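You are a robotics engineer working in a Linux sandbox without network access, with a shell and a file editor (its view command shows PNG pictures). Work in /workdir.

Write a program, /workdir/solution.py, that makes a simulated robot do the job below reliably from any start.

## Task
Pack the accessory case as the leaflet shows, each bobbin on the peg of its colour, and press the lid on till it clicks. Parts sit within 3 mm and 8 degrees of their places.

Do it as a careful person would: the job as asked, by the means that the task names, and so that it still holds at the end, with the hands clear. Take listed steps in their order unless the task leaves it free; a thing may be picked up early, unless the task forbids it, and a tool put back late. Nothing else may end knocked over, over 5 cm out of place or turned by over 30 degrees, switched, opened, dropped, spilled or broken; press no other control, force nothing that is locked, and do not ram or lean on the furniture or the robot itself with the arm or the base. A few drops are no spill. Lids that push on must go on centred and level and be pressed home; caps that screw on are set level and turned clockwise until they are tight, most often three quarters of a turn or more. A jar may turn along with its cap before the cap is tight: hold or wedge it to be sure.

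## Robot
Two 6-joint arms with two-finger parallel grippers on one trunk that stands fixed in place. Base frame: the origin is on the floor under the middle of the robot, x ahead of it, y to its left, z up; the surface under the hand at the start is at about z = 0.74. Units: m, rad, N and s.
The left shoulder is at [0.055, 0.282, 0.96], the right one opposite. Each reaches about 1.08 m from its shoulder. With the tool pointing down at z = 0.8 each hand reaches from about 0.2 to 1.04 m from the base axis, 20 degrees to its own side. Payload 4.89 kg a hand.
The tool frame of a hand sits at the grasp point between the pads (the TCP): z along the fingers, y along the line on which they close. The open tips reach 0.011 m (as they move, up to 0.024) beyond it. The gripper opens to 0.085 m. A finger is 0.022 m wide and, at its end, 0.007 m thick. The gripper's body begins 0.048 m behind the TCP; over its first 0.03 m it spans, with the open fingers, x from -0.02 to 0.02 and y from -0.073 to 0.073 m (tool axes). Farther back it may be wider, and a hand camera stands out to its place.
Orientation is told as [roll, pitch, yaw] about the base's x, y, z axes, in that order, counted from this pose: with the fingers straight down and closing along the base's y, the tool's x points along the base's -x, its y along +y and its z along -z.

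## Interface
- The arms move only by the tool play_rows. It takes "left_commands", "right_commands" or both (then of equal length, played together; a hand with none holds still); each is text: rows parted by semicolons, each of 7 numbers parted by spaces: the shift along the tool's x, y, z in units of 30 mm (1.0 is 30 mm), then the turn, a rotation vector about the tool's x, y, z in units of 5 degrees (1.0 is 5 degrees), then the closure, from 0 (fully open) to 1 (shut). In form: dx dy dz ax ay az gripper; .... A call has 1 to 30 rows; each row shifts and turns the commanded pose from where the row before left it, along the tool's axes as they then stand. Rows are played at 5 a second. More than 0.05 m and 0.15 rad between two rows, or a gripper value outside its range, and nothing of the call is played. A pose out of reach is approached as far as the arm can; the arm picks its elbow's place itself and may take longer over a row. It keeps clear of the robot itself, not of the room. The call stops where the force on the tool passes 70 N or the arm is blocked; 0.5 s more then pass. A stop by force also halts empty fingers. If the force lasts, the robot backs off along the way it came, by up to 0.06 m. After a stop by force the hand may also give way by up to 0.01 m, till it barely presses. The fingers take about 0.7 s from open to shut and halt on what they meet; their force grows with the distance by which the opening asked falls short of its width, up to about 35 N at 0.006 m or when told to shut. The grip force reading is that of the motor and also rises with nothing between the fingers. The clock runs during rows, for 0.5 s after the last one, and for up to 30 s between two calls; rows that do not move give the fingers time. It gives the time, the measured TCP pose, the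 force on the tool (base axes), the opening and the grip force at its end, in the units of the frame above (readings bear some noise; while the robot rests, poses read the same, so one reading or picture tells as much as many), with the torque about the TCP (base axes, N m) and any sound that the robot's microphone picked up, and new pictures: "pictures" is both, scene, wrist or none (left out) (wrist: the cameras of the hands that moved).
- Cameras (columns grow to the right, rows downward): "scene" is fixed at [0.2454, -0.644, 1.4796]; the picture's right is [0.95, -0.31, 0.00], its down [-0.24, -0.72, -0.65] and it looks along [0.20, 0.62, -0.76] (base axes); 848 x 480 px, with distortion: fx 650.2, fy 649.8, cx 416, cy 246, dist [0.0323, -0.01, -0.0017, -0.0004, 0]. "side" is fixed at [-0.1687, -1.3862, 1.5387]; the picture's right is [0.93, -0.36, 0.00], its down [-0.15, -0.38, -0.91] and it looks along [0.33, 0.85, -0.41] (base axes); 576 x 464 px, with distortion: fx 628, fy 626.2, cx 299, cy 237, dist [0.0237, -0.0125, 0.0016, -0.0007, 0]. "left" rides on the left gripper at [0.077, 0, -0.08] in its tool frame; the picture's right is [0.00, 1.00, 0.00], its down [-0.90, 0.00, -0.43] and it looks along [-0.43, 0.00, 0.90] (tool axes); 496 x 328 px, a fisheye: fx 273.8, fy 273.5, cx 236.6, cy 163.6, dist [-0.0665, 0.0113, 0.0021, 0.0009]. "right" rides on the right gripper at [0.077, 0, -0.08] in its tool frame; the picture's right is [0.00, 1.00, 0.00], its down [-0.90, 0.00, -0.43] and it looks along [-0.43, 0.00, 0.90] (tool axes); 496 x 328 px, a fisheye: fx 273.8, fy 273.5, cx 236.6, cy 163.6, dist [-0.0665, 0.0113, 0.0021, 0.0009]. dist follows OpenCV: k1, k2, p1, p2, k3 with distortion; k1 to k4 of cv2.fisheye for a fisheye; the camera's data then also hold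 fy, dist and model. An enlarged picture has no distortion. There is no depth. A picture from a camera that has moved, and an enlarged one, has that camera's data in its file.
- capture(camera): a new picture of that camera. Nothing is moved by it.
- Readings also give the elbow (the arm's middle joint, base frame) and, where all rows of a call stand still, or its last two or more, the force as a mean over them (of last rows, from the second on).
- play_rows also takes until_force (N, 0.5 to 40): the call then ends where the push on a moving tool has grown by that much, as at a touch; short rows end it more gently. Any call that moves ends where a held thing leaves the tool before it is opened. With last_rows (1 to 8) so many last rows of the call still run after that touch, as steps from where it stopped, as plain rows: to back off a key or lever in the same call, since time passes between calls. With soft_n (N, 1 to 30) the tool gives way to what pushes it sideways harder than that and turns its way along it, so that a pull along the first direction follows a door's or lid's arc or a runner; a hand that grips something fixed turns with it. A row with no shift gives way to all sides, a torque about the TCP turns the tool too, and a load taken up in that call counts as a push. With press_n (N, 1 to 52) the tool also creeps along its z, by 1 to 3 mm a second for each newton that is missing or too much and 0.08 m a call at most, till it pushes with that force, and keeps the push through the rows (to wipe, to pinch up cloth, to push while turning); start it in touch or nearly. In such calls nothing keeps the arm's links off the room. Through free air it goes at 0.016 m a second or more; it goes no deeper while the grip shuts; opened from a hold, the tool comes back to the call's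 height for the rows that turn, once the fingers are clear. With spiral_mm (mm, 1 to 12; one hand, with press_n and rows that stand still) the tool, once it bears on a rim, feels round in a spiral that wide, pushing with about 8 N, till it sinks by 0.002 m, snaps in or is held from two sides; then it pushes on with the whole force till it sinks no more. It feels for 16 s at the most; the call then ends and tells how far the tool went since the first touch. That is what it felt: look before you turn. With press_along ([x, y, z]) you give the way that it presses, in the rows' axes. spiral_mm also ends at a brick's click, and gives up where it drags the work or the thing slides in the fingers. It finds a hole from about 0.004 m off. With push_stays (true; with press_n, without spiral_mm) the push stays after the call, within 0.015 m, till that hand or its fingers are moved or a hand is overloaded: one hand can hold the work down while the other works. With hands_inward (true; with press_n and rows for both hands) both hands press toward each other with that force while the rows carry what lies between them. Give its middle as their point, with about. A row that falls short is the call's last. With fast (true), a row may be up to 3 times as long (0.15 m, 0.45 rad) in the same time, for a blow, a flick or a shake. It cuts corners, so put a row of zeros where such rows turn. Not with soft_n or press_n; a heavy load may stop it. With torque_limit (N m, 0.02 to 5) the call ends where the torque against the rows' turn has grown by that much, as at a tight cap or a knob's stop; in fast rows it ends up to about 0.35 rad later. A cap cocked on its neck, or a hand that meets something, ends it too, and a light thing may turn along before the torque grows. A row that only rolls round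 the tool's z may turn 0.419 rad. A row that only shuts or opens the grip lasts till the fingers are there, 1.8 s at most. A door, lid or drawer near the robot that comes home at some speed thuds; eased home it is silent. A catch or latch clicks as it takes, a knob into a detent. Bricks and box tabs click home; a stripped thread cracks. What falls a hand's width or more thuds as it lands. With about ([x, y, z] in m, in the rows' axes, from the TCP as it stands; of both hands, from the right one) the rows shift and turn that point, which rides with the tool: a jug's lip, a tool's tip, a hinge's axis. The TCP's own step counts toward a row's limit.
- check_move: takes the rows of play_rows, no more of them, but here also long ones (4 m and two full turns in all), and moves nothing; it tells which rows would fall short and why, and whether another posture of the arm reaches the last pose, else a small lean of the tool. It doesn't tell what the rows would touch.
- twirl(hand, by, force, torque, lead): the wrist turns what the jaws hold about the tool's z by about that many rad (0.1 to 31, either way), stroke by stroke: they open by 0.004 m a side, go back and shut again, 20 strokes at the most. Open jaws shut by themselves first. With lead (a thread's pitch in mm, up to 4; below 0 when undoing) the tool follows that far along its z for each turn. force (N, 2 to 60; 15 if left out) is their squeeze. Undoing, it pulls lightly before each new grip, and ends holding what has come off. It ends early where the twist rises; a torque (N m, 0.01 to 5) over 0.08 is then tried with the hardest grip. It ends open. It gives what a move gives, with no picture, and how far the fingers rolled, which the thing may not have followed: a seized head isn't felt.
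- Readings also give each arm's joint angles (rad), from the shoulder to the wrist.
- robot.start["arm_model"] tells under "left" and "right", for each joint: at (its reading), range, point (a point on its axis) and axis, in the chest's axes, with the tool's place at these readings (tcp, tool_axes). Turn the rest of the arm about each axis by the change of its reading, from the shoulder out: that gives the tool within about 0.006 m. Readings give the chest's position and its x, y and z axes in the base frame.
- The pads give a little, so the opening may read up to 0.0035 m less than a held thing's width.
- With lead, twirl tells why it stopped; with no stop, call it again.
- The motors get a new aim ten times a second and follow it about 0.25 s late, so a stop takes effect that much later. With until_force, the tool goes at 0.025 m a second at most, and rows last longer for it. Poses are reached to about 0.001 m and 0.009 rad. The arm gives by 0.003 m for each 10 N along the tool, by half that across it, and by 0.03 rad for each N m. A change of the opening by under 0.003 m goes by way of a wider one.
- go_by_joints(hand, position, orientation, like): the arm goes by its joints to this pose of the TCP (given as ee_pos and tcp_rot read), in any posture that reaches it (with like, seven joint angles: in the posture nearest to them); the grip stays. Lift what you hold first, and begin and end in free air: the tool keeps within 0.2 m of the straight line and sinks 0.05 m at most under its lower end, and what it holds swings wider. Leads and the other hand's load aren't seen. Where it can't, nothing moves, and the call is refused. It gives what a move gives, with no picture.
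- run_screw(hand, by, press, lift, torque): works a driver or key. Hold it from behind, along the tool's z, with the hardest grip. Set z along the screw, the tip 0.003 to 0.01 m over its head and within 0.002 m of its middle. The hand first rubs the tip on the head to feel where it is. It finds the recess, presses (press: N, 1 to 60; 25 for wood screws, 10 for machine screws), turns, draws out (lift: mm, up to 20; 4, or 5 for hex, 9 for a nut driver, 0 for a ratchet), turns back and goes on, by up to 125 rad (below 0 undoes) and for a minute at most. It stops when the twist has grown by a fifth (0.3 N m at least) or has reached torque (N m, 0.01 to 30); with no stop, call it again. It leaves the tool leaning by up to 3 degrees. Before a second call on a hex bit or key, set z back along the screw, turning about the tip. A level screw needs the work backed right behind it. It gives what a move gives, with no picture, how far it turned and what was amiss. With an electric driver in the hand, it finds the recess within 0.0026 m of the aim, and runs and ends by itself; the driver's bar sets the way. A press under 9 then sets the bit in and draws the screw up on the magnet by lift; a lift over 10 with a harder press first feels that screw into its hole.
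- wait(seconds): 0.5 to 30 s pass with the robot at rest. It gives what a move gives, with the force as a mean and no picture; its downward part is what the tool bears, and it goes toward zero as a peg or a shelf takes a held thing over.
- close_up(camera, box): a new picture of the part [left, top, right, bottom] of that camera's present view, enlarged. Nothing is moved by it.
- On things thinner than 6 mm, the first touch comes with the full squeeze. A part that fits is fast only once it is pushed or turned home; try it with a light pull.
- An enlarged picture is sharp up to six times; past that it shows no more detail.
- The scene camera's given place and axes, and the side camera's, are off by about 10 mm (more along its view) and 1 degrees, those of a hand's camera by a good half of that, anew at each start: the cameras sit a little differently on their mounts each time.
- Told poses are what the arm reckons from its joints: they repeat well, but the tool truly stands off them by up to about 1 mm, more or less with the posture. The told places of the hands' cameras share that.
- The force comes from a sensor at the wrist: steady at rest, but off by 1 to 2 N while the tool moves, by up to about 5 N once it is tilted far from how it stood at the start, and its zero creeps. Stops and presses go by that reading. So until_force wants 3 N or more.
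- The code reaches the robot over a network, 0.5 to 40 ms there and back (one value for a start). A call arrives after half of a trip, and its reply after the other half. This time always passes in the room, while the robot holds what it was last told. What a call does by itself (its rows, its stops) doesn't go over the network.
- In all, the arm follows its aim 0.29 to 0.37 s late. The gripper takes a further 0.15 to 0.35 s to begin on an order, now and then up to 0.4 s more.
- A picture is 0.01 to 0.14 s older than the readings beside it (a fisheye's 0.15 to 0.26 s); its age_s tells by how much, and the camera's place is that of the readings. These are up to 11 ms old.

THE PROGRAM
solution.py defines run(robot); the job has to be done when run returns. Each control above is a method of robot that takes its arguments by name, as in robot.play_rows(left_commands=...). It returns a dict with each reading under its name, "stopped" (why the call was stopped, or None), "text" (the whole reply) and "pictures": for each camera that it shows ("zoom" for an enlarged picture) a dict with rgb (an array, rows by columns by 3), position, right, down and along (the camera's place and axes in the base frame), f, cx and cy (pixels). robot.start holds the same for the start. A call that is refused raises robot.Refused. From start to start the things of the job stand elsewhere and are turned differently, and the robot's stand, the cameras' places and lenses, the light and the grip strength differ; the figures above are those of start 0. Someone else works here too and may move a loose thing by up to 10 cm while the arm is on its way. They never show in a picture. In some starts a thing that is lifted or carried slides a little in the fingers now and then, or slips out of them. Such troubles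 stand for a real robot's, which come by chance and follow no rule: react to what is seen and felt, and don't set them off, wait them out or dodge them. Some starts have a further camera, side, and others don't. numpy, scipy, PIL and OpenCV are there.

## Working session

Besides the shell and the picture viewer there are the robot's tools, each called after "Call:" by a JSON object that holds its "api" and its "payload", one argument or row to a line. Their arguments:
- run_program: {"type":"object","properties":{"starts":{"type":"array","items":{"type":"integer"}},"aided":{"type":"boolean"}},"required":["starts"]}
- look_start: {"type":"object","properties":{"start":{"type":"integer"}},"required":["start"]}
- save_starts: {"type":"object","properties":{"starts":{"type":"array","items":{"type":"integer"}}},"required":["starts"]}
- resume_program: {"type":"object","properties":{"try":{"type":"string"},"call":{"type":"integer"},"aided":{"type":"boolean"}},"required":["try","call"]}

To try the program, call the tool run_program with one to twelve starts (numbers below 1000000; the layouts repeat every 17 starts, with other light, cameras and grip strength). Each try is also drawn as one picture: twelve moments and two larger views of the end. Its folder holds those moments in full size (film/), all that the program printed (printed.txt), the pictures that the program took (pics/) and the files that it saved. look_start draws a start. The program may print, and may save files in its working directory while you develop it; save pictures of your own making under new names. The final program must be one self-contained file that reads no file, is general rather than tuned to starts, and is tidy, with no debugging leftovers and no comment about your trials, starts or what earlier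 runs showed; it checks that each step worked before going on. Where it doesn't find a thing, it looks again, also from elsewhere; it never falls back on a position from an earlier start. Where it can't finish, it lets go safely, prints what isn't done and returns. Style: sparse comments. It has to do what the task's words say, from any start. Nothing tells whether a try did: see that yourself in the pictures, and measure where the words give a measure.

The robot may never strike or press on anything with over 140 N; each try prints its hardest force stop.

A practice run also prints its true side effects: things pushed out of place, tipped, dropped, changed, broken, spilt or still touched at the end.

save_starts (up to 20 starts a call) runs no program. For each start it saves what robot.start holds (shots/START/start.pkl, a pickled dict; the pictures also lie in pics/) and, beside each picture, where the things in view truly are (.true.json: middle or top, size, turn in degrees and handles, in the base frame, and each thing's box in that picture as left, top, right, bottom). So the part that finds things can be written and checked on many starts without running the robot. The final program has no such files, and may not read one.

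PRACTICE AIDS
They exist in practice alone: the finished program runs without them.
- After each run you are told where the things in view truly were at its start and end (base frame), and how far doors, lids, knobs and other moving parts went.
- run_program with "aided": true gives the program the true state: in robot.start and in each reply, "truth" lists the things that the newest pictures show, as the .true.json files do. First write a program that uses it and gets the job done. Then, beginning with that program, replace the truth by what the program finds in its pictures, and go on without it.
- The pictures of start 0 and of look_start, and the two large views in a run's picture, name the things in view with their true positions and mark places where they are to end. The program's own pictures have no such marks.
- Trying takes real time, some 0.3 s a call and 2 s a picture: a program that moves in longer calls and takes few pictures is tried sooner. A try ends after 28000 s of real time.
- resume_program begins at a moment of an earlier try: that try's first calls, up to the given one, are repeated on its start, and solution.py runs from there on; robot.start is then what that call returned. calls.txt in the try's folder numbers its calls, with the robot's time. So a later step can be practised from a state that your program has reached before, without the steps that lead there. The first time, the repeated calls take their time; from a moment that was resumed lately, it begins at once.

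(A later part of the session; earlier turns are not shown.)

```bash
cd /workdir; cat src/c_things.py src/d_room.py
```

```text
# ---------------------------------------------------------------- the things of the job

TABLE, BOARD = -28, -15
RING_X, RING_YS = -6, (12, 48, 84)
POST_X, POST_YS = -130, (-20, 40, 100)
POCKETS = [ring(22.7, -1.2, 44, 72, n=24),
           pocket(44, (-94.7, 3), (-71.2, 10.6), (-21.4, 10.6)),
           pocket(-6, (-87.7, 8.6), (-28.4, 8.6)),
           pocket(-48, (-9.7, 10.6), (57.6, 10.6)),
           pocket(-48, (-100.7, 4.7), (-74, 6.7), (-23.4, 6.7))]
MARKS = [*((outline, True) for outline in POCKETS),
         *((ring(r, 0, RING_X, y), r > 10) for y in RING_YS for r in (9, 13.95))]
CASE = Shape(marks=MARKS, step=2.5)
CASE_CLOSE_UP = Shape(marks=MARKS + [(chamfer(outline), True) for outline in POCKETS], step=2.5)
TRAY = Shape((block((-75, 75), (-110, 110), (BOARD, -6)), None),
             (block((-71.8, 71.8), (-106.8, 106.8), (-6, 0)), None), step=20)
INSERT = Shape(TRAY.solids[1], step=20)
PEGS = Shape(*((lathe((2.75, 0), (2.75, 9), x=RING_X, y=y, n=8), None) for y in RING_YS),
             (lathe((2.75, 0), (2.75, 12), x=44, y=16, n=8), None),
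             (lathe((7.2, 0), (6.2, 10), (4.5, 12.8), x=-48, y=84, n=12), None), step=20)
BENCH = Shape((block((-195, 105), (-310, 310), (TABLE, BOARD)), None),
              *((lathe((7, BOARD), (7, -7), x=POST_X, y=y, n=12), None) for y in POST_YS),
              *((block((46, 74), (y - 5, y + 5), (BOARD, -11)), None) for y in (232, 268)), step=50)
FITTINGS = Shape(*((lathe((2.5, -7), (2.5, 0), x=POST_X, y=y, n=8), None) for y in POST_YS),
                 *((block((x - 2.5, x + 2.5), (y - 5, y + 5), (BOARD, -7)), None)
                   for x in (48.8, 71.2) for y in (232, 268)), step=20)
PAGE = np.array([(0, 210, 0), (0, -210, 0), (145, -210, 265), (145, 210, 265)], float)
LEAFLET = Shape((np.vstack([PAGE, PAGE[:2] + 190 * X]), None), step=8)
WALL = Shape((block((-750, 650), (725, 890), (TABLE, 1500)), None), step=500)
STAND = Shape((block((-100, 175), (-550, 550), (700, 805)), None), step=200)

HERE = np.eye(4)
PAD_PLACES = list(itertools.product((0, -6, 6), (3, 4.5, 6, 9))) + [(0, 1.3)]


def fingertip(width):
    """How far the tips reach beyond the TCP, in mm."""
    return np.sqrt(57.15 ** 2 - (width / 2 - 5.7) ** 2) - 32.85


@cache
def pads(width, step=1.5):
    tip, arc = fingertip(width), np.linspace(0, 90, 4) * DEG
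    profile = [*zip(7 + 4 * np.cos(arc), tip - 4 + 4 * np.sin(arc)), (11, tip - 37.5)]
    pad = np.array([(s * x, width / 2 + y, z) for x, z in profile for y in (0, 6.5) for s in (1, -1)])
    return Shape((pad, 'black'), (pad * [1, -1, 1], 'black'), step=step)


@cache
def fingers(width):
    y, tip = width / 2, fingertip(width)
    back = np.vstack([block((-7, 7), (y + 6, y + 10), (tip - 42, tip - 5)),
                      block((-7, 7), (y + 6, y + 14), (tip - 42, tip - 9))])
    return Shape(*pads(width).solids, (back, None), (back * [1, -1, 1], None), step=6)


@cache
def palm(width):
    y, tip = width / 2, fingertip(width)
    link = np.vstack([block((-18, 18), (y + 1, y + 29), (tip - 50, tip - 42)),
                      block((-20, 20), (y / 2, 73), (-95, -50))])
    return Shape((link, None), (link * [1, -1, 1], None),
                 (block((-20, 20), (-45, 45), (-95, -48)), None),
                 (lathe((38, -150), (38, -85), n=10), None),
                 (block((-56, -32), (-17, 17), (-120, -78)), None), step=22)


CAMERA_BOX = Shape((block((55, 97), (-19, 19), (-120, -78)), None), step=14)


@cache
def hand_points(width, spare):
    """Points on the fingers, shut to the width and opened by spare, and on the rest of the hand."""
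    wide = min(width + spare, 85)
    tips = [fingers(w) for w in {width, wide}]
    outline = np.vstack([*(shape.corners for shape in tips), *(thinned(shape.skin, 6 * MM) for shape in tips)])
    return outline, thinned(np.vstack([palm(wide).corners, palm(wide).skin, CAMERA_BOX.skin]), 12 * MM)


class Part:
    """A loose thing: its model, its seat in the case and the ways it can be held and can lie.

    holds are (point, closing axis, width in mm) and, for a makeshift, a cost; rests are its own
    axes that can point up; entry is the height over the seat at which it first meets the case.
    """

    def __init__(self, name, shape, colour, seat, entry, holds, rests, flip=None, is_round=True,
                 body=None):
        self.name, self.shape, self.colour, self.seat = name, shape, colour, seat
        self.entry, self.holds, self.is_round = entry * MM, holds, is_round
        self.body = body or shape
        self.flips = [HERE] if flip is None else [HERE, spin(flip, np.pi)]
        self.rests = [F[:3, :3] @ up for up in rests for F in self.flips]
        self.hull = thinned(self.body.skin, max(1.5 * MM, self.body.radius / 40))
        self.height = max(5 * MM, -self.body.corners[:, 2].min() * (body is not None))
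        self.at, self.is_sharp = None, False

    def twins(self, T):
        """Poses that look the same as T."""
        if not self.is_round:
            return np.array([T @ F for F in self.flips])
        count = 24
        if abs(T[2, 2]) < 0.999:
            T = T @ spin(Z, np.arctan2(T[2, 1], T[2, 0]))
            count = 24 if abs(T[2, 2]) > 0.8 else 2
        return np.array([T @ F @ spin(Z, 2 * np.pi * k / count)
                         for F in self.flips for k in range(count)])

    def nearest(self, goal, T):
        """The twin of the goal that is the least turn away from T."""
        options = [goal @ F for F in self.flips]
        if self.is_round:
            options = [pose(G[:3, 3], (swing(T[:3, 2], G[:3, 2]) @ T)[:3, :3]) for G in options]
        return min(options, key=lambda G: norm(difference(G, T)[3:]))

    def apart(self, A, B):
        """Shift and turn between two poses, whichever twins they are."""
        step = difference(self.nearest(A, B), B)
        return norm(step[:3]), norm(step[3:])

    def righting(self, T):
        """The turn that brings T to the nearest way of lying."""
        up = T[2, :3]
        rests = [np.r_[norm(r[:2]) * unit(up[:2] + 1e-9), r[2]] for r in self.rests]
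        rest = max(rests if self.is_round else self.rests, key=lambda r: r @ up)
        return rotvec(swing(T[:3, :3] @ rest, Z))

    @cached_property
    def grasps(self):
        """Tool poses in the part's frame, their widths (mm) and how poor each hold is."""
        found = []
        for (point, closing, width, *cost), side, turn, (across, depth) in itertools.product(
                self.holds, (1, -1), np.arange(24) * 15 * DEG, PAD_PLACES):
            z = spin(closing, turn)[:3, :3] @ np.roll(closing, 1)
            R = np.c_[np.cross(side * closing, z), side * closing, z]
            tool = pose((np.array(point) - R @ (across, 0, fingertip(width) - depth)) * MM, R)
            points = carry(tool, np.vstack([fingers(width + 3).skin, palm(width + 3).skin]))
            points = points[norm(points - self.body.middle, axis=1) < self.body.radius + MM]
            if self.body.distance(points).min(initial=1) > 0.6 * MM:
                poor = sum(cost) + 1.5 / depth + 2 * (depth < 2) + 0.03 * abs(across) + 0.005 * width
                found.append((tool, width, poor))
        return tuple(map(np.array, zip(*found)))

    @cached_property
    def templates(self):
        """For each way it may face a camera: the turn, and pixels with their cues and weights."""
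        shape, found = self.shape, []
        blank = View(dict(rgb=np.zeros((201, 201, 3)), f=300, cx=100, cy=100), HERE, 1)
        count = int(2 * np.pi * shape.radius / (4.5 * MM))
        for polar in (np.arange(9) + 0.5) * 20 * DEG:
            around = 1 if self.is_round else round(16 * np.sin(polar))
            for k in range(around):
                toward = (spin(Z, 2 * np.pi * k / around) @ spin(Y, polar))[:3, 2]
                if (self.flips[-1][:3, :3] @ toward - toward) @ (0.01, 0.1, 1) > 1e-6:
                    continue
                T = pose(0.3 * Z) @ swing(toward, -Z)
                edges, _ = visible_edges(blank, shape, T, (), 80)
                spots = visible_spots(blank, shape, T, (), 40)
                cues = np.array([8 + CUES.index(shape.colours[int(i)]) for i in spots[:, 6]])
                spots, cues = spots[cues > 8], cues[cues > 8]
                share = np.bincount(cues)[cues] ** -0.5
                weights = np.r_[np.full(len(edges), 0.6 / len(edges)), 0.4 * share / max(share.sum(), 1)]
                for turn in np.arange(count) * 2 * np.pi / count:
                    U = spin(Z, turn) @ T
                    pixels = blank.project(carry(U, np.vstack([edges[:, :3], spots[:, :3]]))) - 100
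                    along = edges[:, 3:6] @ U[:2, :3].T
                    bins = np.round(np.arctan2(along[:, 1], along[:, 0]) * 8 / np.pi).astype(int) % 8
                    found.append((U[:3, :3], np.r_[bins, cues], *pixels.round().astype(int).T, weights))
        return found


CUES = [None, 'white', 'black', *HUES]


def at_mm(*place, turn=(0, 0, 0)):
    return pose(np.array(place) * MM, turn)


def bobbin(colour, y):
    shape = Shape((lathe((10.25, -5.8), (10.25, -4.75)), colour),
                  (lathe((9.65, -4.75), (9.65, 4.75)), colour),
                  (lathe((10.25, 4.75), (10.25, 5.8)), colour),
                  (lathe((3.58, 5.8), (3.58, 5.82), n=16), None),
                  (lathe((3.58, -5.8), (3.58, -5.82), n=16), None))
    return Part(f'{colour} bobbin', shape, colour, at_mm(RING_X, y, 5.85), 9,
                [((0, 0, 0.5), Y, 20), ((0, 0, 0), Z, 12), ((0, 0, 4.5), Y, 20, 2)], [Z, X], flip=X)


def packing_list(ring_ys):
    """The parts in the leaflet's order; ring_ys tells where the ring of each colour is."""
    dropper = Shape((lathe((10.03, -35.5), (10.03, -27.7)), 'yellow'),
                    (lathe((10.03, -27.7), (10.03, 0.4)), None),
                    (lathe((10.03, 0.4), (10.03, 9.5), (6, 14.5)), 'yellow'),
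                    (lathe((6, 14.5), (6, 20.3), (2, 35.5)), 'red'))
    stopper = Shape((lathe((15.2, -8.5), (16, -7.7), (16, -5.3), (15.2, -4.5)), 'white'),
                    (lathe((6.93, -4.5), (6.93, 7.7), (6.25, 8.5)), 'white'),
                    (lathe((3.05, 8.5), (3.05, 8.52), n=16), 'black'),
                    (lathe((3.05, -8.5), (3.05, -8.52), n=16), 'black'))
    tape = Shape((lathe((20.5, -8.5), (22, -7), (22, 7), (20.5, 8.5), n=40), 'purple'),
                 (lathe((17.05, 8.5), (17.05, 8.6)), 'white'), step=2)
    tube = Shape((lathe((7.2, -29), (8, -28.2), (8, 28.2), (7.2, 29)), 'green'))
    brush = Shape((block((-38, 11.8), (-6, 6), (-7.45, 7.45), 2.5), 'orange'),
                  (block((11.8, 20.7), (-4.4, 4.4), (-5, 5)), None),
                  (block((20.7, 38), (-3.6, 3.6), (-5, 5)), 'black'))
    ticks = [(pocket(x, (y - 2, 0.45), (y + 2, 0.45), z=-0.85), True)
             for x in (-26, -21, -16, -11, 11, 16, 21, 26) for y in (-7, 7)]
    slide = Shape((block((-33.1, 33.1), (-10.05, 10.05), (-8.3, -0.85)), 'white'),
                  (block((-5.8, 5.8), (-9.3, 9.3), (-0.85, 8.3)), None),
                  (block((-22, 22), (-3.85, 3.85), (-0.85, -0.83)), None),
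                  (block((-22, 22), (-3.85, 3.85), (-8.32, -8.3)), None), marks=ticks, grain=0.5)
    thimble = Shape((lathe((9.4, -9.75), (9.4, -7.85)), 'orange'),
                    (lathe((8.6, -7.85), (7.4, 7.05), (5, 9.75)), 'orange'))
    quarter = 90 * DEG
    return [
        Part('oil dropper', dropper, 'yellow', at_mm(44, -57.8, 4, turn=X * quarter), 6,
             [((0, 0, -12), Y, 20), ((0, 0, -3), Y, 20), ((0, 0, 0), Z, 71)], [Z, X]),
        Part('spool stopper', stopper, 'white', at_mm(44, 16, 8.5), 12,
             [((0, 0, 3), Y, 14), ((0, 0, -6.5), Y, 32), ((0, 0, 0), Z, 17)], [Z, -Z, unit(np.array([0.82, 0, -0.57]))]),
        Part('tape measure', tape, 'purple', at_mm(44, 72, 2.5), 6,
             [((0, 0, 3), Y, 44), ((0, 0, -3), Y, 44), ((0, 0, 0), Z, 17)], [Z, X, -Z]),
        *(bobbin(colour, ring_ys[colour]) for colour in ('yellow', 'blue', 'red')),
        Part('needle tube', tube, 'green', at_mm(-6, -58, 2, turn=X * quarter), 6,
             [((0, 0, 0), Y, 16), ((0, 0, 0), Z, 58)], [X, Z], flip=X),
        Part('cleaning brush', brush, 'orange', at_mm(-48, -62, 1.5, turn=-Z * quarter), 6,
             [((-8, 0, 3.5), Y, 12), ((-24, 0, 3.5), Y, 12), ((-8, 3, 0), Z, 15), ((-24, 3, 0), Z, 15),
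              ((0, 0, 0), X, 76), ((0, 1, 3.5), X, 76)],
             [Z, Y], flip=X, is_round=False),
        Part('buttonhole slide', slide, 'white', at_mm(-48, 24, 2.3, turn=Z * quarter), 6,
             [((0, 0, 4.5), Y, 19), ((0, 0, -3), X, 66), ((0, 0, 0), Z, 17)],
             [Z, Y, -Z], flip=Z, is_round=False),
        Part('copper thimble', thimble, 'orange', at_mm(-48, 84, 9.75), 13,
             [((0, 0, 0), Y, 17), ((0, 0, 0), Z, 20)], [Z, unit(np.array([1, 0, -0.12])), -Z])]


def case_lid():
    handle = (block((-27.9, 27.9), (-6.9, 6.9), (-7, 7), 2.9), 'teal')
    body = Shape(handle, (block((-110, 110), (-75, 75), (-42, -7)), None), step=4)
    return Part('case lid', Shape(handle), 'teal', at_mm(0, 0, 35.4, turn=Z * 90 * DEG), 6,
                [((0, 0, 0.5), Y, 14)], [Z], flip=Z, is_round=False, body=body)


# ---------------------------------------------------------------- what stands where

class Room:
    """Height maps, 1 mm a cell: of the bare ground, and of all that a hand must keep off."""

    CORNER, CELLS = np.array([-0.75, -0.85]), (1400, 1750)

    def __init__(self):
        self.bare = np.full(self.CELLS, TABLE * MM, 'f4')
        self.draw(self.bare, BENCH, HERE)
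        self.fixtures = self.bare.copy()
        for shape in (FITTINGS, WALL):
            self.draw(self.fixtures, shape, HERE)
        self.leaflet, self.things, self.widened = [], [], {}
        self.heights = np.full_like(self.bare, (TABLE + PAGE[:, 2].max()) * MM)
        self.move_case(HERE)

    def move_case(self, T):
        """Stands the case on the board at T, with all that is in it."""
        for thing in self.things:
            if thing.at is not None and self.is_over_case(thing.at):
                thing.at = flattened(T) @ inv(self.case) @ thing.at
        self.case, self.ground = flattened(T), self.bare.copy()
        self.draw(self.ground, TRAY, self.case)
        for outline in POCKETS:
            cells = np.stack(self.cells(carry(self.case, outline * MM))[::-1], 1).astype('i4')
            cv2.fillPoly(self.ground, [cells], -6 * MM)
            cv2.polylines(self.ground, [cells], True, -6 * MM, 2)

    def is_over_case(self, T):
        return (np.abs((inv(self.case) @ T)[:2, 3]) < TRAY.corners.max(0)[:2]).all()

    def cells(self, points):
        index = np.rint((points[..., :2] - self.CORNER) / MM).astype(int)
        return tuple(np.clip(index[..., k], 0, self.CELLS[k] - 1) for k in (0, 1))

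    def draw(self, heights, shape, T, grown=0.0):
        for (corners, _), planes in zip(shape.solids, shape.planes):
            (i0, i1), (j0, j1) = ((max(k.min() - 8, 0), k.max() + 8)
                                  for k in self.cells(carry(T, corners * MM)))
< truncated lines 282-291 >
...ndow)

    def others(self, part):
        return [thing for thing in self.things if thing is not part and thing.at is not None]

    def refresh(self, without=None):
        self.heights, self.widened = self.fixtures.copy(), {}
        for shape in (TRAY, PEGS):
            self.draw(self.heights, shape, self.case)
        for thing in self.others(without):
            self.draw(self.heights, thing.body, thing.at, 0 if thing.is_sharp else 3 * MM)

    def room_under(self, points, margin):
        """The least height of the points over all that is within margin (mm) of them."""
        if margin not in self.widened:
            self.widened[margin] = cv2.dilate(self.heights, np.ones((2 * margin + 1,) * 2, 'u1'))
        return (points[..., 2] - self.widened[margin][self.cells(points)]).min(-1)

    def gap(self, part, T):
        """How far the part would float over the ground."""
        points = carry(T, part.body.skin)
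        return np.partition(points[:, 2] - self.ground[self.cells(points)], 3)[3]

    def rested(self, part, T):
        """The pose in which the part would come to rest from T, without sliding."""
        centre, R = part.body.centroid, T[:3, :3]
        points, at = part.hull - centre, carry(T, centre)
        for size in np.array([5, 5, 5, 2.5, 2.5, 1.2, 0.6, 0.3]) * DEG:
            turns = Rotation.from_rotvec(np.vstack([np.zeros(3), ring(size, 0, n=12)])).as_matrix() @ R
            placed = points @ turns.transpose(0, 2, 1) + at
            lifts = (self.ground[self.cells(placed)] - placed[..., 2]).max(1)
            best = (lifts + 0.001 * size * (np.arange(13) > 0)).argmin()
            R, at = turns[best], at + Z * lifts[best]
        return pose(at - R @ centre, R)

    def blockers(self, without=None):
        return self.leaflet + [(thing.shape, thing.at) for thing in self.others(without)]

    def screens(self, part):
        """All that may hide the part."""
        return [*self.blockers(part), (INSERT, self.case), (FITTINGS, HERE)]

    def props_up(self, part, T):
        """Whether the part at T touches a peg or another thing, on which it may lean."""
        points = carry(T, part.hull)
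        props = [(PEGS, self.case), (FITTINGS, HERE), *((thing.body, thing.at) for thing in self.others(part))]
        return any(shape.distance(carry(inv(place), points)).min() < MM for shape, place in props
                   if norm(carry(place, shape.middle) - T[:3, 3]) < shape.radius + part.body.radius)

    def free_spots(self):
        """Open places on the board, the roomiest first."""
        free = np.abs(self.heights - BOARD * MM) < 0.1 * MM
        space = cv2.distanceTransform(free.astype('u1'), cv2.DIST_L2, 3)
        for _ in range(3):
            i, j = np.unravel_index(space.argmax(), space.shape)
            if space[i, j] > 25:
                yield self.CORNER + np.array([i, j]) * MM
            cv2.circle(space, (int(j), int(i)), 90, 0, -1)


def spread(tools, points):
    return points @ tools[:, :3, :3].transpose(0, 2, 1) + tools[:, None, :3, 3]


# ---------------------------------------------------------------- finding things

GOOD, SURE, FAIR, FAINT = 0.7, 0.58, 0.45, 0.3


def find_case(view, others=()):
    """Finds the pattern of the case's pockets in the view and fits the case to it."""
    cell, half = 3 * MM, 110
    middle = view.on_level(view.size / 2, 0)
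    x, y = (np.indices((2 * half + 1,) * 2) - half) * cell
    picture = read(view.smooth.min(2), view.project(middle + np.dstack([x, y, 0 * x])))
    best = (0.0, None)
    for turn in np.arange(120) * 3 * DEG:
        pattern = np.full((91, 91), 0.6, 'f4')
        for outline, shade in [(TRAY.solids[0][0], 0.2), (TRAY.solids[1][0], 1),
                               *((outline, 0.2) for outline in POCKETS)]:
            corners = (carry(spin(Z, turn), outline * MM)[:, 1::-1] / cell + 45) * 16
            cv2.fillConvexPoly(pattern, cv2.convexHull(corners.astype('i4')), shade, shift=4)
        scores = cv2.matchTemplate(picture, cv2.blur(pattern, (2, 2), anchor=(0, 0)), cv2.TM_CCOEFF_NORMED)
        _, score, _, (j, i) = cv2.minMaxLoc(scores)
        if score > best[0]:
            best = score, pose(middle + (i + 45 - half, j + 45 - half, 0) * np.full(3, cell), Z * turn)
    return Fit([view], CASE, best[1], (6, 6, 4, 3, 2, 1, 1, 0.5), others, belief(best[1], 0.03, 0.1), 500)


def white_balance(view, case):
    """Gains that make the board round the case, and the insert, grey."""
    border = np.vstack([block(np.arange(-60, 61, 10), (-118, -105, 105, 118), (-5,)),
                        block((-85, -68, 20, 68, 85), np.arange(-100, 101, 10), (-5,))])
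    samples = read(view.rgb, view.project(carry(case, border * MM))[None])[0] + 1.0
    samples = samples[samples.max(1) <= max(245, np.median(samples.max(1)))]
    return 1 / np.median(samples / samples.mean(1, keepdims=True), axis=0)


def ring_colours(views):
    colours = ('yellow', 'blue', 'red')
    fits = {(colour, y): sum(read(view.mask(colour), view.project(ring(11.5, 0, RING_X, y) * MM)[None]).mean()
                             for view in views) for colour in colours for y in RING_YS}
    order = max(itertools.permutations(RING_YS), key=lambda ys: sum(map(fits.get, zip(colours, ys))))
    return dict(zip(colours, order))


def find_leaflet(views):
    """The leaflet's pose, from the step from white paper to what is around it; None if unseen."""
    up = unit(PAGE[3] - PAGE[0])
    sides = [(y * Y, -up) for y in np.linspace(-190, 190, 14)]
    sides += [(s * 210 * Y + h * up, s * Y) for s in (1, -1) for h in np.linspace(15, 150, 7)]
    inner, outer = (np.array([p + k * 9 * out for p, out in sides]) * MM for k in (-1, 1))
    places = block(np.arange(90, 400, 7), np.arange(-400, 400, 10), (TABLE,)) * MM
    papers = [cv2.dilate(view.smooth.min(2), np.ones((3, 3), 'u1')) for view in views]
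    best = (0.0, None)
    for turn in np.arange(-45, 46, 2.5) * DEG:
        score = 0
        for view, paper in zip(views, papers):
            a, b = (places[:, None] + carry(spin(Z, turn), points) for points in (inner, outer))
            step = read(paper, view.project(a)) / (read(paper, view.project(b)) + 0.01)
            score = score + (ramp(step, 1.1, 1.6) * view.within(b)).mean(1) / len(views)
        if score.max() > best[0]:
            best = score.max(), pose(places[score.argmax()], Z * turn)
    if best[0] < 0.4:
        return None
    return Fit(views, LEAFLET, best[1], (8, 5, 3), prior=belief(best[1], (0.01, 0.01, 1e-4), (1e-3, 1e-3, 0.03))).T


def likely_places(view, part, room):
    """Points where the view shows something of the part's colour, each with its plainness."""
    points, pixels, shown = view.plan
    cue = read(view.mask(part.colour), pixels)
    board = cv2.dilate(room.ground[room.cells(points)], np.ones((3, 3))) > (TABLE + 1) * MM
    if part.colour == 'white' and (board & shown).any():
        paleness = read(view.smooth.min(2), pixels) * 200 + 5
        usual = np.where(board & shown, paleness, np.median(paleness[board & shown]))
        cue[board] *= ramp(paleness / cv2.medianBlur(usual.clip(0, 255).astype('u1'), 41), 1.05, 1.3)[board]
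    corners = cv2.cornerMinEigenVal(read(view.tones.sum(2), pixels), 11)
    table = cv2.erode((((read(view.mask('wood'), pixels) > 0.9) | board) & shown).astype('u1'), np.ones((5, 5)))
    for outline in sorted(cv2.findContours(table, cv2.RETR_EXTERNAL, cv2.CHAIN_APPROX_SIMPLE)[0],
                          key=cv2.contourArea)[-1:]:
        cv2.fillConvexPoly(table, cv2.convexHull(outline), 1)
    cue = cv2.GaussianBlur(cue * shown * np.maximum(table, 0.1).astype('f4'), (0, 0), 0.17 * part.shape.radius / MM)
    cue *= 0.1 + ramp(np.sqrt(corners.clip(0)), 0.01, 0.04)
    peaks = (cue == cv2.dilate(cue, np.ones((7, 7)))) & (cue > 0.03)
    points, strengths = view.on_level(pixels[peaks], BOARD * MM + part.height), cue[peaks]
    for shape, place in [(INSERT, room.case), *((thing.body, thing.at) for thing in room.others(part))]:
        behind = carry(inv(place), points + 0.1 * (points - view.eye))
        strengths[shape.hides(behind, carry(inv(place), view.eye))] *= 0.25
    return list(zip(strengths, points))


def guesses(view, part, point, room, count):
    """The poses near a point whose templates suit the view best."""
    reach = int(part.shape.radius / MM) + 3
    slack = reach * 2 // 3
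    patch = view.patch(point, reach + slack)
    gx, gy = (cv2.Sobel(patch.tones, -1, *order, scale=0.25) for order in ((1, 0), (0, 1)))
    way = (gx + 1j * gy) ** 2
    strength = ramp(np.sqrt(np.abs(way).sum(2)), 0.02, 0.12)
    way = np.angle(way.sum(2)) / 2
    cues = [cv2.dilate((strength * np.sin(way - k * np.pi / 8) ** 6).astype('f4'), np.ones((2, 2), 'u1'))
            for k in range(8)]
    cues += [patch.mask(colour) if colour in part.shape.colours else cues[0] for colour in CUES]
    windows = np.lib.stride_tricks.sliding_window_view(np.array(cues), (2 * slack + 1,) * 2, (1, 2))
    ranked = []
    for R, channels, columns, rows, weights in part.templates:
        scores = np.tensordot(weights.astype('f4'), windows[channels, rows + reach, columns + reach], 1)
        ranked.append((scores.max(), patch.camera[:3, :3] @ R, np.unravel_index(scores.argmax(), scores.shape)))
    ranked.sort(key=lambda entry: -entry[0])
    ranked = [(score - 0.08 * norm(part.righting(pose(turn=R))), R, at) for score, R, at in ranked[:150]]
    chosen = []
    for _, R, (row, column) in sorted(ranked, key=lambda entry: -entry[0]):
        T = pose(point, R)
        for _ in range(3):
            T[:3, 3] = patch.on_level(np.array([column, row]) + reach, T[2, 3] - room.gap(part, T))
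        if all(np.greater(part.apart(T, other), (6 * MM, 28 * DEG)).any() for other in chosen):
            chosen.append(T)
        if len(chosen) == count:
            break
    return chosen


Sighting = namedtuple('Sighting', 'merit T')


def best_of(sightings):
    return max(sightings, key=lambda sighting: sighting.merit, default=Sighting(0.0, None))


def judge(fit, part, room):
    """The fit's score, less for a pose that is hidden, unsteady, upside down or inside another thing."""
    skin = carry(fit.T, part.shape.skin[::9])
    shown = max(view.shows(skin, room.blockers(part)).mean() for view in fit.views)
    shift, turn = part.apart(room.rested(part, fit.T), fit.T)
    doubt = 0.15 * ramp(turn, 2 * DEG, 15 * DEG) + 0.15 * ramp(shift, MM, 8 * MM) + 0.4 * ramp(shift, 0.01, 0.04)
    doubt += 0.3 * ramp(turn, 5 * DEG, 15 * DEG) * ramp(norm(part.righting(fit.T)), 35 * DEG, 55 * DEG)
    if doubt > 0.05 and len(fit.views) > 1 and room.props_up(part, fit.T):
        doubt = 0.05 + 0.1 * doubt
    doubt += 0.15 * (max((fit.T @ F)[2, 2] for F in part.flips) < -0.5)
    inside = max(((thing.shape.distance(carry(inv(thing.at), skin)) < 0).mean() for thing in room.others(part)),
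                 default=0)
    return Sighting(fit.score * ramp(shown, 0.2, 0.7) * ramp(inside, 0.5, 0.1) * (1 - doubt), fit.T)


def settle(views, part, T, room):
    """Fits the part near T, both freely and held to a rest on the ground."""
    others, eye = room.screens(part), views[0].eye
    T = Fit(views[:1], part.shape, T, (3, 2, 2), others, belief(T, (0.02, 0.02, 0.006), 0.3)).T
    free = Fit(views, part.shape, T, (3, 2, 1, 1, 0.5), others, belief(T, 0.02, 0.3))
    for reaches in ((2, 2), (1, 1, 0.5)):
        rest = room.rested(part, T)
        rest[:3, 3] = eye + (T[:3, 3] - eye) * (rest[2, 3] - eye[2]) / (T[2, 3] - eye[2])
        held = Fit(views, part.shape, rest, reaches, others, belief(rest, (0.02, 0.02, MM), (DEG, DEG, 0.3)))
        T = held.T
    return best_of(judge(fit, part, room) for fit in (held, free))


def sight(views, part, room, places=10):
    """The best sighting of the part in any of the views, first tried where it is thought to be."""
    leads = sorted((lead for view in views for lead in likely_places(view, part, room)), key=lambda lead: -lead[0])
    points, tried = [point for _, point in leads], []
    known = best = best_of([])
    if part.at is not None:
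        points, known = [part.at[:3, 3], *points], settle(views[::-1], part, part.at, room)
    for point in points if known.merit < GOOD else ():
        if all(norm(point - other) > part.shape.radius for other in tried):
            tried.append(point)
            near = [view for view in views if view.shows(point[None] + 0.01 * Z)[0]]
            near.sort(key=lambda view: np.abs(view.project(point) / view.size - 0.5).max())
            for T in guesses(near[0], part, point, room, 7) if near else ():
                best = best_of([best, settle(near[:3], part, T, room)])
        if len(tried) >= places or best.merit > GOOD:
            break
    return best if best.merit > known.merit + 0.04 else known


def sight_held(view, part, held):
    """Fits a part between the pads, where it may have slid or swung. The view is in tool axes."""
    def fit(T, shift, turn, reaches):
        return Fit([view], part.shape, T, reaches, most=300,
                   prior=belief(T, (shift, 0.4 * MM, shift), (0.04, turn, 0.04)))

    def credit(fit):
        return fit.score - 0.2 * part.apart(fit.T, held)[1]

    firm = fit(held, 0.7 * MM, 0.04, (2, 1.5, 1, 1, 0.5, 0.5))
    loose = fit(held, 5 * MM, 0.3, (4, 3, 2, 1.5, 1, 1, 0.5, 0.5))
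    if max(firm.score, loose.score) < GOOD:
        pinch = pose((0, 0, 0.018))
        starts = [pose((x * MM, 0, z * MM)) @ pinch @ spin(Y, turn * DEG) @ inv(pinch) @ held
                  for x, z, turn in itertools.product((-6, 0, 6), (-3, 3, 9), (-35, -15, 0, 15, 35))]
        loose = max(loose, *(fit(T, 5 * MM, 0.3, (4, 3, 2, 1, 1, 0.5)) for T in starts), key=credit)
    shift, turn = part.apart(loose.T, firm.T)
    slid = (shift > 1.8 * MM or turn > 4 * DEG) and credit(loose) > credit(firm) + 0.02
    return loose if slid else firm


def sight_case(view, room, others):
    """The pose in which a close view shows the case, near where it last was; None if it is gone."""
    def fit(T, reaches, most):
        prior = belief(flattened(T), (3 * MM, 3 * MM, MM), (0.004, 0.004, 0.02))
        return Fit([view], shown, T, reaches, prior=prior, most=most)

    shown = copy.copy(CASE_CLOSE_UP)
    points, out = shown.edges[:, :3], np.cross(shown.edges[:, 3:6], Z) * shown.edges[:, 13:]
    plain = [view.shows(carry(room.case, points + aside * MM * out), others) for aside in (-0.5, 0, 0.5)]
    facing = (unit(carry(inv(room.case), view.eye) - points) * unit(Z - out)).sum(1) > 0.05
    shown.edges = shown.edges[np.all(plain, axis=0) & (facing | (points[:, 2] > -0.5 * MM))]
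    starts = [room.case, *(pose(step) @ room.case for step in ring(3.5 * MM, 0, n=6))]
    rough = max((fit(T, (2.5, 2, 1), 400) for T in starts), key=lambda fit: fit.score)
    fine = fit(rough.T, (1, 0.5, 0.5), 900)
    return fine.T if fine.score > FAIR and is_near(fine.T, room.case, 5 * MM, 3 * DEG) else None
```

```bash
cd /workdir; cat src/e_arm.py src/f_plan.py
```

```text
# ---------------------------------------------------------------- an arm and its camera

DOWN = pose(turn=np.diag([-1.0, 1.0, -1.0]))
MOUNT = pose((0.077, 0, -0.08), np.array([(0, 1, 0), (-0.9026, 0, -0.4305), (-0.4305, 0, 0.9026)]).T)
SURFACE = 0.74
OPEN, SQUEEZE, STAND_OFF = 85, 9, 0.07
RISES = np.array([0, 15, 30, 50, 80, 120, 170, 230, 300]) * MM


def line(A, B, pace=0.04, wind=0.0):
    """Poses from A to B, a row apart and slower at both ends; wind adds to the tool's roll."""
    shift, tilt = (B - A)[:3, 3], rotvec(swing(A[:3, 2], B[:3, 2]))
    roll = rotvec(inv(pose(turn=tilt) @ A) @ B)[2] + wind
    need = max(norm(shift) / pace, (norm(tilt) + abs(roll)) / 0.14)
    count = int(np.ceil(need)) + 2 if need > 1e-6 else 0
    steps = np.array([min(i + 1, count - i, 3) for i in range(count)])
    return [nudged(A, np.r_[shift, tilt] * t) @ spin(Z, roll * t) for t in steps.cumsum() / steps.sum()]


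def backed(tool, by=STAND_OFF):
    return tool @ pose(-Z * by)


def hand_eye(shots, hand_view, width, frame, others):
    """The camera's mount and the case's pose, from (view of the case, tool pose) and a view of the fingers."""
    sightings = []

    def note(fit, tool, turn_error):
        if fit.score < 0.4:
            raise Setback('the camera could not be calibrated')
        errors = inv(fit.information + np.eye(6)) + np.diag(np.repeat((3e-4, turn_error), 3) ** 2)
        sightings.append((tool, inv(fit.views[0].camera) @ fit.T, inv(np.linalg.cholesky(errors))))

    def misfit(guess):
        mount, case = nudged(MOUNT, guess[:6]), nudged(HERE, guess[6:])
        terms = [weight @ difference(tool @ mount @ seen, HERE if tool is HERE else case)
                 for tool, seen, weight in sightings]
        return np.concatenate([*terms, guess[:6] / np.repeat((0.01, 0.015), 3), rotvec(frame @ case)[:2] / 0.002])

    for view, tool in shots:
        note(find_case(view, others), tool, 2e-3)
    guess = least_squares(misfit, np.zeros(12), x_scale=1e-3).x
    view = View(hand_view.picture, nudged(MOUNT, guess[:6]), hand_view.balance)
    fits = [Fit([view], pads(width), T, (4, 3, 2, 1, 1, 0.5), most=400, prior=belief(T, (0.003, 0.003, 0.01), 0.02))
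            for T in (raised(HERE, dz * MM) for dz in range(-25, 26, 5))]
    note(max(fits, key=lambda fit: fit.score), HERE, 4e-3)
    guess = least_squares(misfit, guess, x_scale=1e-3).x
    return nudged(MOUNT, guess[:6]), nudged(HERE, guess[6:])


class Arm:
    """Moves one hand and takes its pictures. Its frame is the room's pose in the robot's base frame."""

    def __init__(self, robot, side, room):
        self.robot, self.side, self.room = robot, side, room
        self.sign = 1 if side == 'left' else -1
        self.lens = robot.start['pictures'][side]
        self.shoulder = np.add(robot.start['chest position'], robot.start['arm_model'][side]['point'][0])
        self.frame = pose((0.55, 0, SURFACE - TABLE * MM))
        self.mount, self.balance, self.is_calibrated = MOUNT, np.ones(3), False
        self.opening, self.load, self.reply = OPEN, None, robot.start
        self.failures, self.heard = [], ''
        self.aim = self.tool = self.reading()

    def reading(self):
        turn = Rotation.from_euler('xyz', self.reply[f'{self.side}_tcp_rot']).as_matrix()
        return inv(self.frame) @ pose(self.reply[f'{self.side}_ee_pos'], turn) @ DOWN

    @property
    def width(self):
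        return self.reply[f'{self.side}_width'] / MM

    @property
    def is_holding(self):
        return self.load is not None and self.width > self.opening + 3

    @property
    def held_width(self):
        return round(self.opening + SQUEEZE)

    def set_frame(self, frame):
        change = inv(frame) @ self.frame
        self.frame, self.aim, self.tool = frame, change @ self.aim, change @ self.tool

    def posture(self, tools):
        """For each tool pose: how strained the arm is (1 at its limits), the roll and the wrist."""
        T = self.frame @ tools
        y, z = T[:, :3, 1], T[:, :3, 2]
        hub = T[:, :3, 3] - 0.242 * z - self.shoulder
        offset, out = -0.134 * self.sign, norm(hub[:, :2], axis=1)
        heading = np.arctan2(hub[:, 1], hub[:, 0]) - np.arcsin(offset / np.maximum(out, 0.135))
        across = np.c_[-np.sin(heading), np.cos(heading), 0 * heading]
        link = unit(np.cross(z, across))
        wrist = hub - 0.1 * link - offset * across
        span = norm(wrist, axis=1)
        roll = np.arctan2((y * link).sum(1), (y * np.cross(link, z)).sum(1))
        strain = np.max([(span - 0.7) / 0.1, (0.3 - span) / 0.1, (0.3 - out) / 0.1,
                         (np.abs(roll) - 2.6) / 0.35, (np.abs((z * across).sum(1)) - 0.8) / 0.13], axis=0)
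        joints = np.stack([hub, hub - 0.1 * link, wrist], 1) + self.shoulder
        return np.maximum(strain, 0), roll, carry(inv(self.frame), joints)

    def effort(self, tools):
        """A cost for holding each pose; infinite if out of reach or if the wrist lacks room."""
        strain, _, joints = self.posture(tools)
        return np.where((strain < 1) & (self.room.room_under(joints, 55) > 0.07), 0.6 * strain ** 2, np.inf)

    def shunned(self, tools):
        """A cost for being like a pose that has failed."""
        costs = np.zeros(len(tools))
        for tool, cost in self.failures:
            alike = ((norm(tools[:, :3, 3] - tool[:3, 3], axis=1) < 0.02)
                     & (norm(tools[:, :3, :3] - tool[:3, :3], axis=(1, 2)) < 0.5))
            costs[alike] += cost
        return costs

    def is_free(self, tools):
        """Whether the hand and its load pass well over everything."""
        points = np.vstack(hand_points(round(self.width), 0))
        if self.load:
            part, held = self.load
            points = np.vstack([points, carry(held, thinned(part.body.skin, 6 * MM))])
        return self.room.room_under(spread(tools, points), 15) > 12 * MM

    def routes(self, start, goal):
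        """Clear paths that rise, cross over and sink, the lowest and shortest first."""
        low, high = sorted((start[2, 3], goal[2, 3]))
        levels = [*high + RISES, *(low + RISES)[low + RISES < high][::-1]]
        for detour, level in itertools.product((False, True), levels):
            up, over = (raised(T, max(level - T[2, 3], 0)) for T in (start, goal))
            corner = pose(Z * max(level, 0.15)) @ DOWN if detour else up
            for wind in (0, 2 * np.pi, -2 * np.pi):
                crossing = [up, *line(up, corner), *line(corner, over, wind=wind)]
                path = [*line(start, up), *crossing[1:], *line(over, goal)] or [goal]
                tools = np.array(path)
                strain, roll, _ = self.posture(tools)
                if np.abs(np.diff(roll)).max(initial=0) > 1 or not np.isfinite(self.effort(tools[3:])).all():
                    continue
                between = [B for A, C in itertools.pairwise(crossing) for B in (line(A, C) or [C])]
                if self.is_free(np.array([up, *between])).all():
                    yield path

    def rows(self, path):
        steps = [inv(A) @ B for A, B in itertools.pairwise([self.aim, *path])]
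        rows = [(*step[:3, 3] / 0.03, *rotvec(step) / (5 * DEG), 1 - self.opening / OPEN) for step in steps]
        return {f'{self.side}_commands': ';'.join(' '.join(f'{v:.5f}' for v in row) for row in rows)}

    def can_follow(self, path):
        sample = [path[i] for i in np.linspace(0, len(path) - 1, min(len(path), 30)).round().astype(int)]
        try:
            return 'every row is in reach' in self.robot.check_move(**self.rows(sample))['text']
        except self.robot.Refused:
            return False

    def take(self, reply):
        before = self.reading()
        self.reply = reply
        self.heard += ''.join(text for text in reply['text'].splitlines() if text.startswith('heard'))
        self.tool = nudged(self.tool, difference(self.reading(), before))

    def play(self, path, still=0, **options):
        """Leads the tool through the poses; tells why it stopped short, or None."""
        path = [*path, *[path[-1] if path else self.aim] * still]
        for first in range(0, len(path), 30):
            part = path[first:first + 30]
            self.take(self.robot.play_rows(**self.rows(part), **options))
            self.aim, why = part[-1], self.reply['stopped']
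            miss = difference(self.tool, self.aim)
            if not why and (norm(miss[:3]) > 0.015 or norm(miss[3:]) > 0.08):
                why = 'the arm fell short'
            if why or 'press_n' in options:
                self.aim = self.tool
            if why:
                return why
        return None

    def move(self, path, still=3):
        why = self.play(path, still)
        if why:
            raise Setback(why)

    def route(self, goal, then=()):
        """A path to the goal from whose end the arm can go on through the further poses, or None."""
        paths = itertools.islice(self.routes(self.aim, goal), 4)
        return next((path for path in paths if self.can_follow([*path, *then])), None)

    def travel(self, goal, then=(), still=3):
        path = self.route(goal, then)
        if not path:
            raise Setback('there is no clear way')
        self.move(path, still)

    def feel(self, goal, pace, force=5):
        """Goes straight to the goal, or until the hand meets something."""
        count = int(np.ceil(norm((goal - self.aim)[:3, 3]) / pace))
        step = difference(goal, self.aim)
        return self.play([nudged(self.aim, step * (k + 1) / count) for k in range(count)], until_force=force)

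    def grip(self, opening):
        self.opening = float(np.clip(opening, 0, OPEN))
        self.play([], still=3)

    def press(self, force, rows, **options):
        """Pushes down with the force, then eases off."""
        down = (self.aim[:3, :3].T @ -Z).tolist()
        if not self.play([], rows, press_n=force, press_along=down, **options):
            self.play([], 3 + force // 8, press_n=2, press_along=down)

    def let_go(self, opening):
        self.load = None
        self.grip(opening)
        self.move(line(self.aim, backed(self.aim), 0.02))

    def park(self):
        goals = np.array([inv(self.frame) @ pose((0.46, y * self.sign, SURFACE + 0.33)) @ DOWN
                          for y in np.arange(0.53, 0.3, -0.02)])
        goal = goals[np.isfinite(self.effort(goals)).argmax()]
        if norm((goal - self.aim)[:3, 3]) > 0.03:
            self.travel(goal, still=0)

    def picture(self, box):
        picture = self.robot.close_up(camera=self.side, box=[int(v) for v in box])['pictures']['zoom']
        axes = Rotation.from_matrix(np.stack([picture[key] for key in ('right', 'down', 'along')], 1))
        self.aim = self.tool = inv(self.frame) @ pose(picture['position'], axes.as_matrix()) @ inv(MOUNT)
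        hand = [(shape(round(self.width)), self.tool) for shape in (fingers, palm)]
        return View(picture, self.tool @ self.mount, self.balance, hand + self.room.leaflet)

    def zoom(self, point, radius):
        """An enlarged picture of the ball round a point."""
        lens = self.lens
        ray = carry(inv(self.tool @ self.mount), point)
        off = angle(unit(ray), Z)
        bent = off * np.polyval([*lens['dist'][::-1], 1], off ** 2)
        size = np.array(lens['rgb'].shape[1::-1])
        middle = np.clip((lens['cx'], lens['cy']) + lens['f'] * bent * unit(ray[:2]), 20, size - 20)
        half = np.clip(lens['f'] * radius / norm(ray), 30, 190)
        return self.picture([*np.maximum(middle - half, 0), *np.minimum(middle + half, size)])

    def viewpoints(self, point, distance, earlier=(), yaws=range(0, 360, 15), leans=(14, 0, -16)):
        """Tool poses from which the camera sees the point, and their costs.

        Poses close by are cheap, those that see it as the earlier views did are dear.
        """
        ahead = self.mount[:3, 3] + distance * spin(Y, -14 * DEG)[:3, 2]
        tools = np.array([pose(point, Z * yaw * DEG) @ DOWN @ spin(Y, lean * DEG) @ pose(-ahead)
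                          for yaw in yaws for lean in leans])
        eyes = (tools @ self.mount)[:, :3, 3]
        sights = unit(eyes - point)
        costs = self.effort(tools) + 2 * (1 - sights[:, 2]) + np.where(self.is_free(tools), 0, np.inf)
        costs += [0.3 * norm(difference(tool, self.aim)[3:]) for tool in tools]
        for view in earlier:
            costs += 3 * np.exp(-(norm(sights - unit(view.eye - point), axis=1) / 0.45) ** 2)
        for shape, place in self.room.leaflet:
            costs += 3 * shape.hides(carry(inv(place), eyes), carry(inv(place), point))
        return tools, costs

    def look(self, point, radius, distance, **choice):
        tools, costs = self.viewpoints(point, distance, **choice)
        for k in np.argsort(costs)[:6]:
            if np.isfinite(costs[k]):
                with contextlib.suppress(Setback):
                    self.opening = OPEN if self.load is None else self.opening
                    self.travel(tools[k])
                    return self.zoom(point, radius)
        raise Setback('there is no place to look from')

    def calibrate(self):
        """Finds how the camera truly sits and where the case is; gives the views of the case."""
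        known = self.room.case
        shots = [(self.look(known[:3, 3], 0.14, 0.37, yaws=yaw + np.array([0, 15, -15]), leans=(0, -10)),
                  self.tool) for yaw in (0, 75, -75)]
        self.mount, case = hand_eye(shots, self.picture((80, 130, 400, 328)), round(self.width), self.frame,
                                    self.room.blockers())
        self.set_frame(self.frame @ case @ inv(known))
        views = [View(view.picture, known @ inv(case) @ tool @ self.mount, self.balance) for view, tool in shots]
        self.balance, self.is_calibrated = white_balance(views[0], known), True
        return [View(view.picture, view.camera, self.balance) for view in views]
# ---------------------------------------------------------------- choosing how to hold and carry

SPARE = 7
HOVER, LEAST_ROOM, MOST_DROP = 0.032, 0.7 * MM, 3 * MM
Move = namedtuple('Move', 'arm lying grasp width opening stage')


def tightness(room, tools, width, placing, spare=SPARE):
    """A cost for how little room the hand has in each pose; infinite where it doesn't fit."""
    tips, body = hand_points(width, spare)
    costs = np.full(len(tools), np.inf)
    for rows in np.array_split(np.arange(len(tools)), len(tools) // 1000 + 1):
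        points = spread(tools[rows], tips)
        lack = LEAST_ROOM - room.room_under(points, 1)
        fits = lack < (MOST_DROP if placing else 0)
        rows, points, lack = rows[fits], points[fits], lack[fits]
        drop = np.maximum(lack, 0)
        near, wide = (room.room_under(points, margin) + drop for margin in (3, 10))
        above = room.room_under(spread(tools[rows], body), 10)
        cost = (200 * drop + (0.1 if placing else 0.6) * ramp(lack, -2 * MM, 0) + 0.8 * ramp(near, 0, -3 * MM)
                + 0.25 * ramp(wide, 0, -3 * MM) + 0.4 * ramp(above, 12 * MM, 4 * MM))
        costs[rows] = np.where(above > 4 * MM, cost, np.inf)
    return costs


def pose_costs(room, arms, tools, widths, placing):
    """For each arm and tool pose, how poor that pose is for picking or for placing."""
    tilt = np.arccos(np.clip(-tools[:, 2, 2], -1, 1))
    costs = np.full((len(arms), len(tools)), np.inf)
    rows = np.flatnonzero(tilt < 68 * DEG)
    for cost, arm in zip(costs, arms):
        cost[rows] = arm.effort(tools[rows]) + arm.effort(backed(tools[rows])) + arm.shunned(tools[rows])
    for width in np.unique(widths):
        rows = np.isfinite(costs).any(0) & (widths == width)
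        costs[:, rows] += tightness(room, tools[rows], int(width), placing)
    if placing:
        eyes = (tools @ MOUNT)[:, :3, 3] - tools[:, :3, 3]
        costs += 0.15 * (unit(tools[:, :2, 3]) * eyes[:, :2]).sum(1) / 0.077 + 0.15
    return costs + (1.5 if placing else 0.6) * tilt ** 2


def grasp_costs(room, arms, part, T, placing):
    """Costs by arm, grasp and twin of the part's pose."""
    grasps, widths, _ = part.grasps
    tools = part.twins(T)[None] @ grasps[:, None]
    costs = pose_costs(room, arms, tools.reshape(-1, 4, 4), widths.repeat(tools.shape[1]), placing)
    return costs.reshape(len(arms), *tools.shape[:2])


def stages(room, part):
    """Poses in which the part can be put down on the board to be taken anew."""
    found = []
    for spot, up in itertools.product(room.free_spots(), part.rests):
        for turn in np.arange(1 if part.is_round and abs(up[2]) > 0.99 else 8) * 45 * DEG:
            T = pose((*spot, 0), Z * turn) @ swing(up, Z)
            T = raised(T, BOARD * MM - carry(T, part.body.corners)[:, 2].min())
            if (room.room_under(carry(T, part.body.skin), 4) > -MM
                    and all(np.greater(part.apart(T, other), (0.01, 0.1)).any() for other in found)):
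                found.append(T)
    return found


def approach_is_free(room, tool, width, placing, spare=SPARE):
    tools = np.array([backed(tool, by) for by in np.arange(0, STAND_OFF, 0.006)])
    return np.isfinite(tightness(room, tools, width, placing, spare)).all()


def moves(room, arms, part, penalties):
    """Next moves for the part, the best first: to its seat, or to a stage on the way there."""
    grasps, widths, poor = part.grasps
    picks = grasp_costs(room, arms, part, part.at, False) + np.array(penalties)[:, None, None]
    seats = grasp_costs(room, arms, part, room.case @ part.seat, True).min(2) + poor
    targets, totals = [None], [picks + seats[..., None]]
    if totals[0].min() > 3.5:
        targets += stages(room, part)
        tables = [grasp_costs(room, arms, part, T, False).min(2) for T in targets[1:]]
        direct = [(table + seats).min() + 2 for table in tables]
        for table, onward in zip(tables, direct):
            onward = min(onward, *((table + other + poor).min() + 2 + rest for other, rest in zip(tables, direct)))
            totals.append(picks + (table + poor + onward)[..., None])
    totals, twins = np.array(totals), part.twins(part.at)
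    for index in np.argsort(totals, axis=None)[:300]:
        target, arm, grasp, twin = np.unravel_index(index, totals.shape)
        tool, width = twins[twin] @ grasps[grasp], int(widths[grasp])
        if (np.isfinite(totals.flat[index]) and np.isfinite(arms[arm].shunned(tool[None])[0])
                and approach_is_free(room, tool, width, False)):
            spare = next((s for s in (14, 10) if approach_is_free(room, tool, width, False, s + 4)), SPARE)
            yield Move(arms[arm], twins[twin], grasps[grasp], width, min(width + spare, OPEN), targets[target])


def placings(room, arm, target):
    """Tool poses that bring the arm's load to the target, with their costs, the best first."""
    (part, held), width = arm.load, arm.held_width
    tools = part.twins(target) @ inv(held)
    costs = pose_costs(room, [arm], tools, np.full(len(tools), width), True)[0]
    costs += [0.05 * norm(difference(tool, arm.aim)[3:]) for tool in tools]
    return [(costs[k], tools[k]) for k in np.argsort(costs)
            if np.isfinite(costs[k]) and approach_is_free(room, tools[k], width, True)]
```

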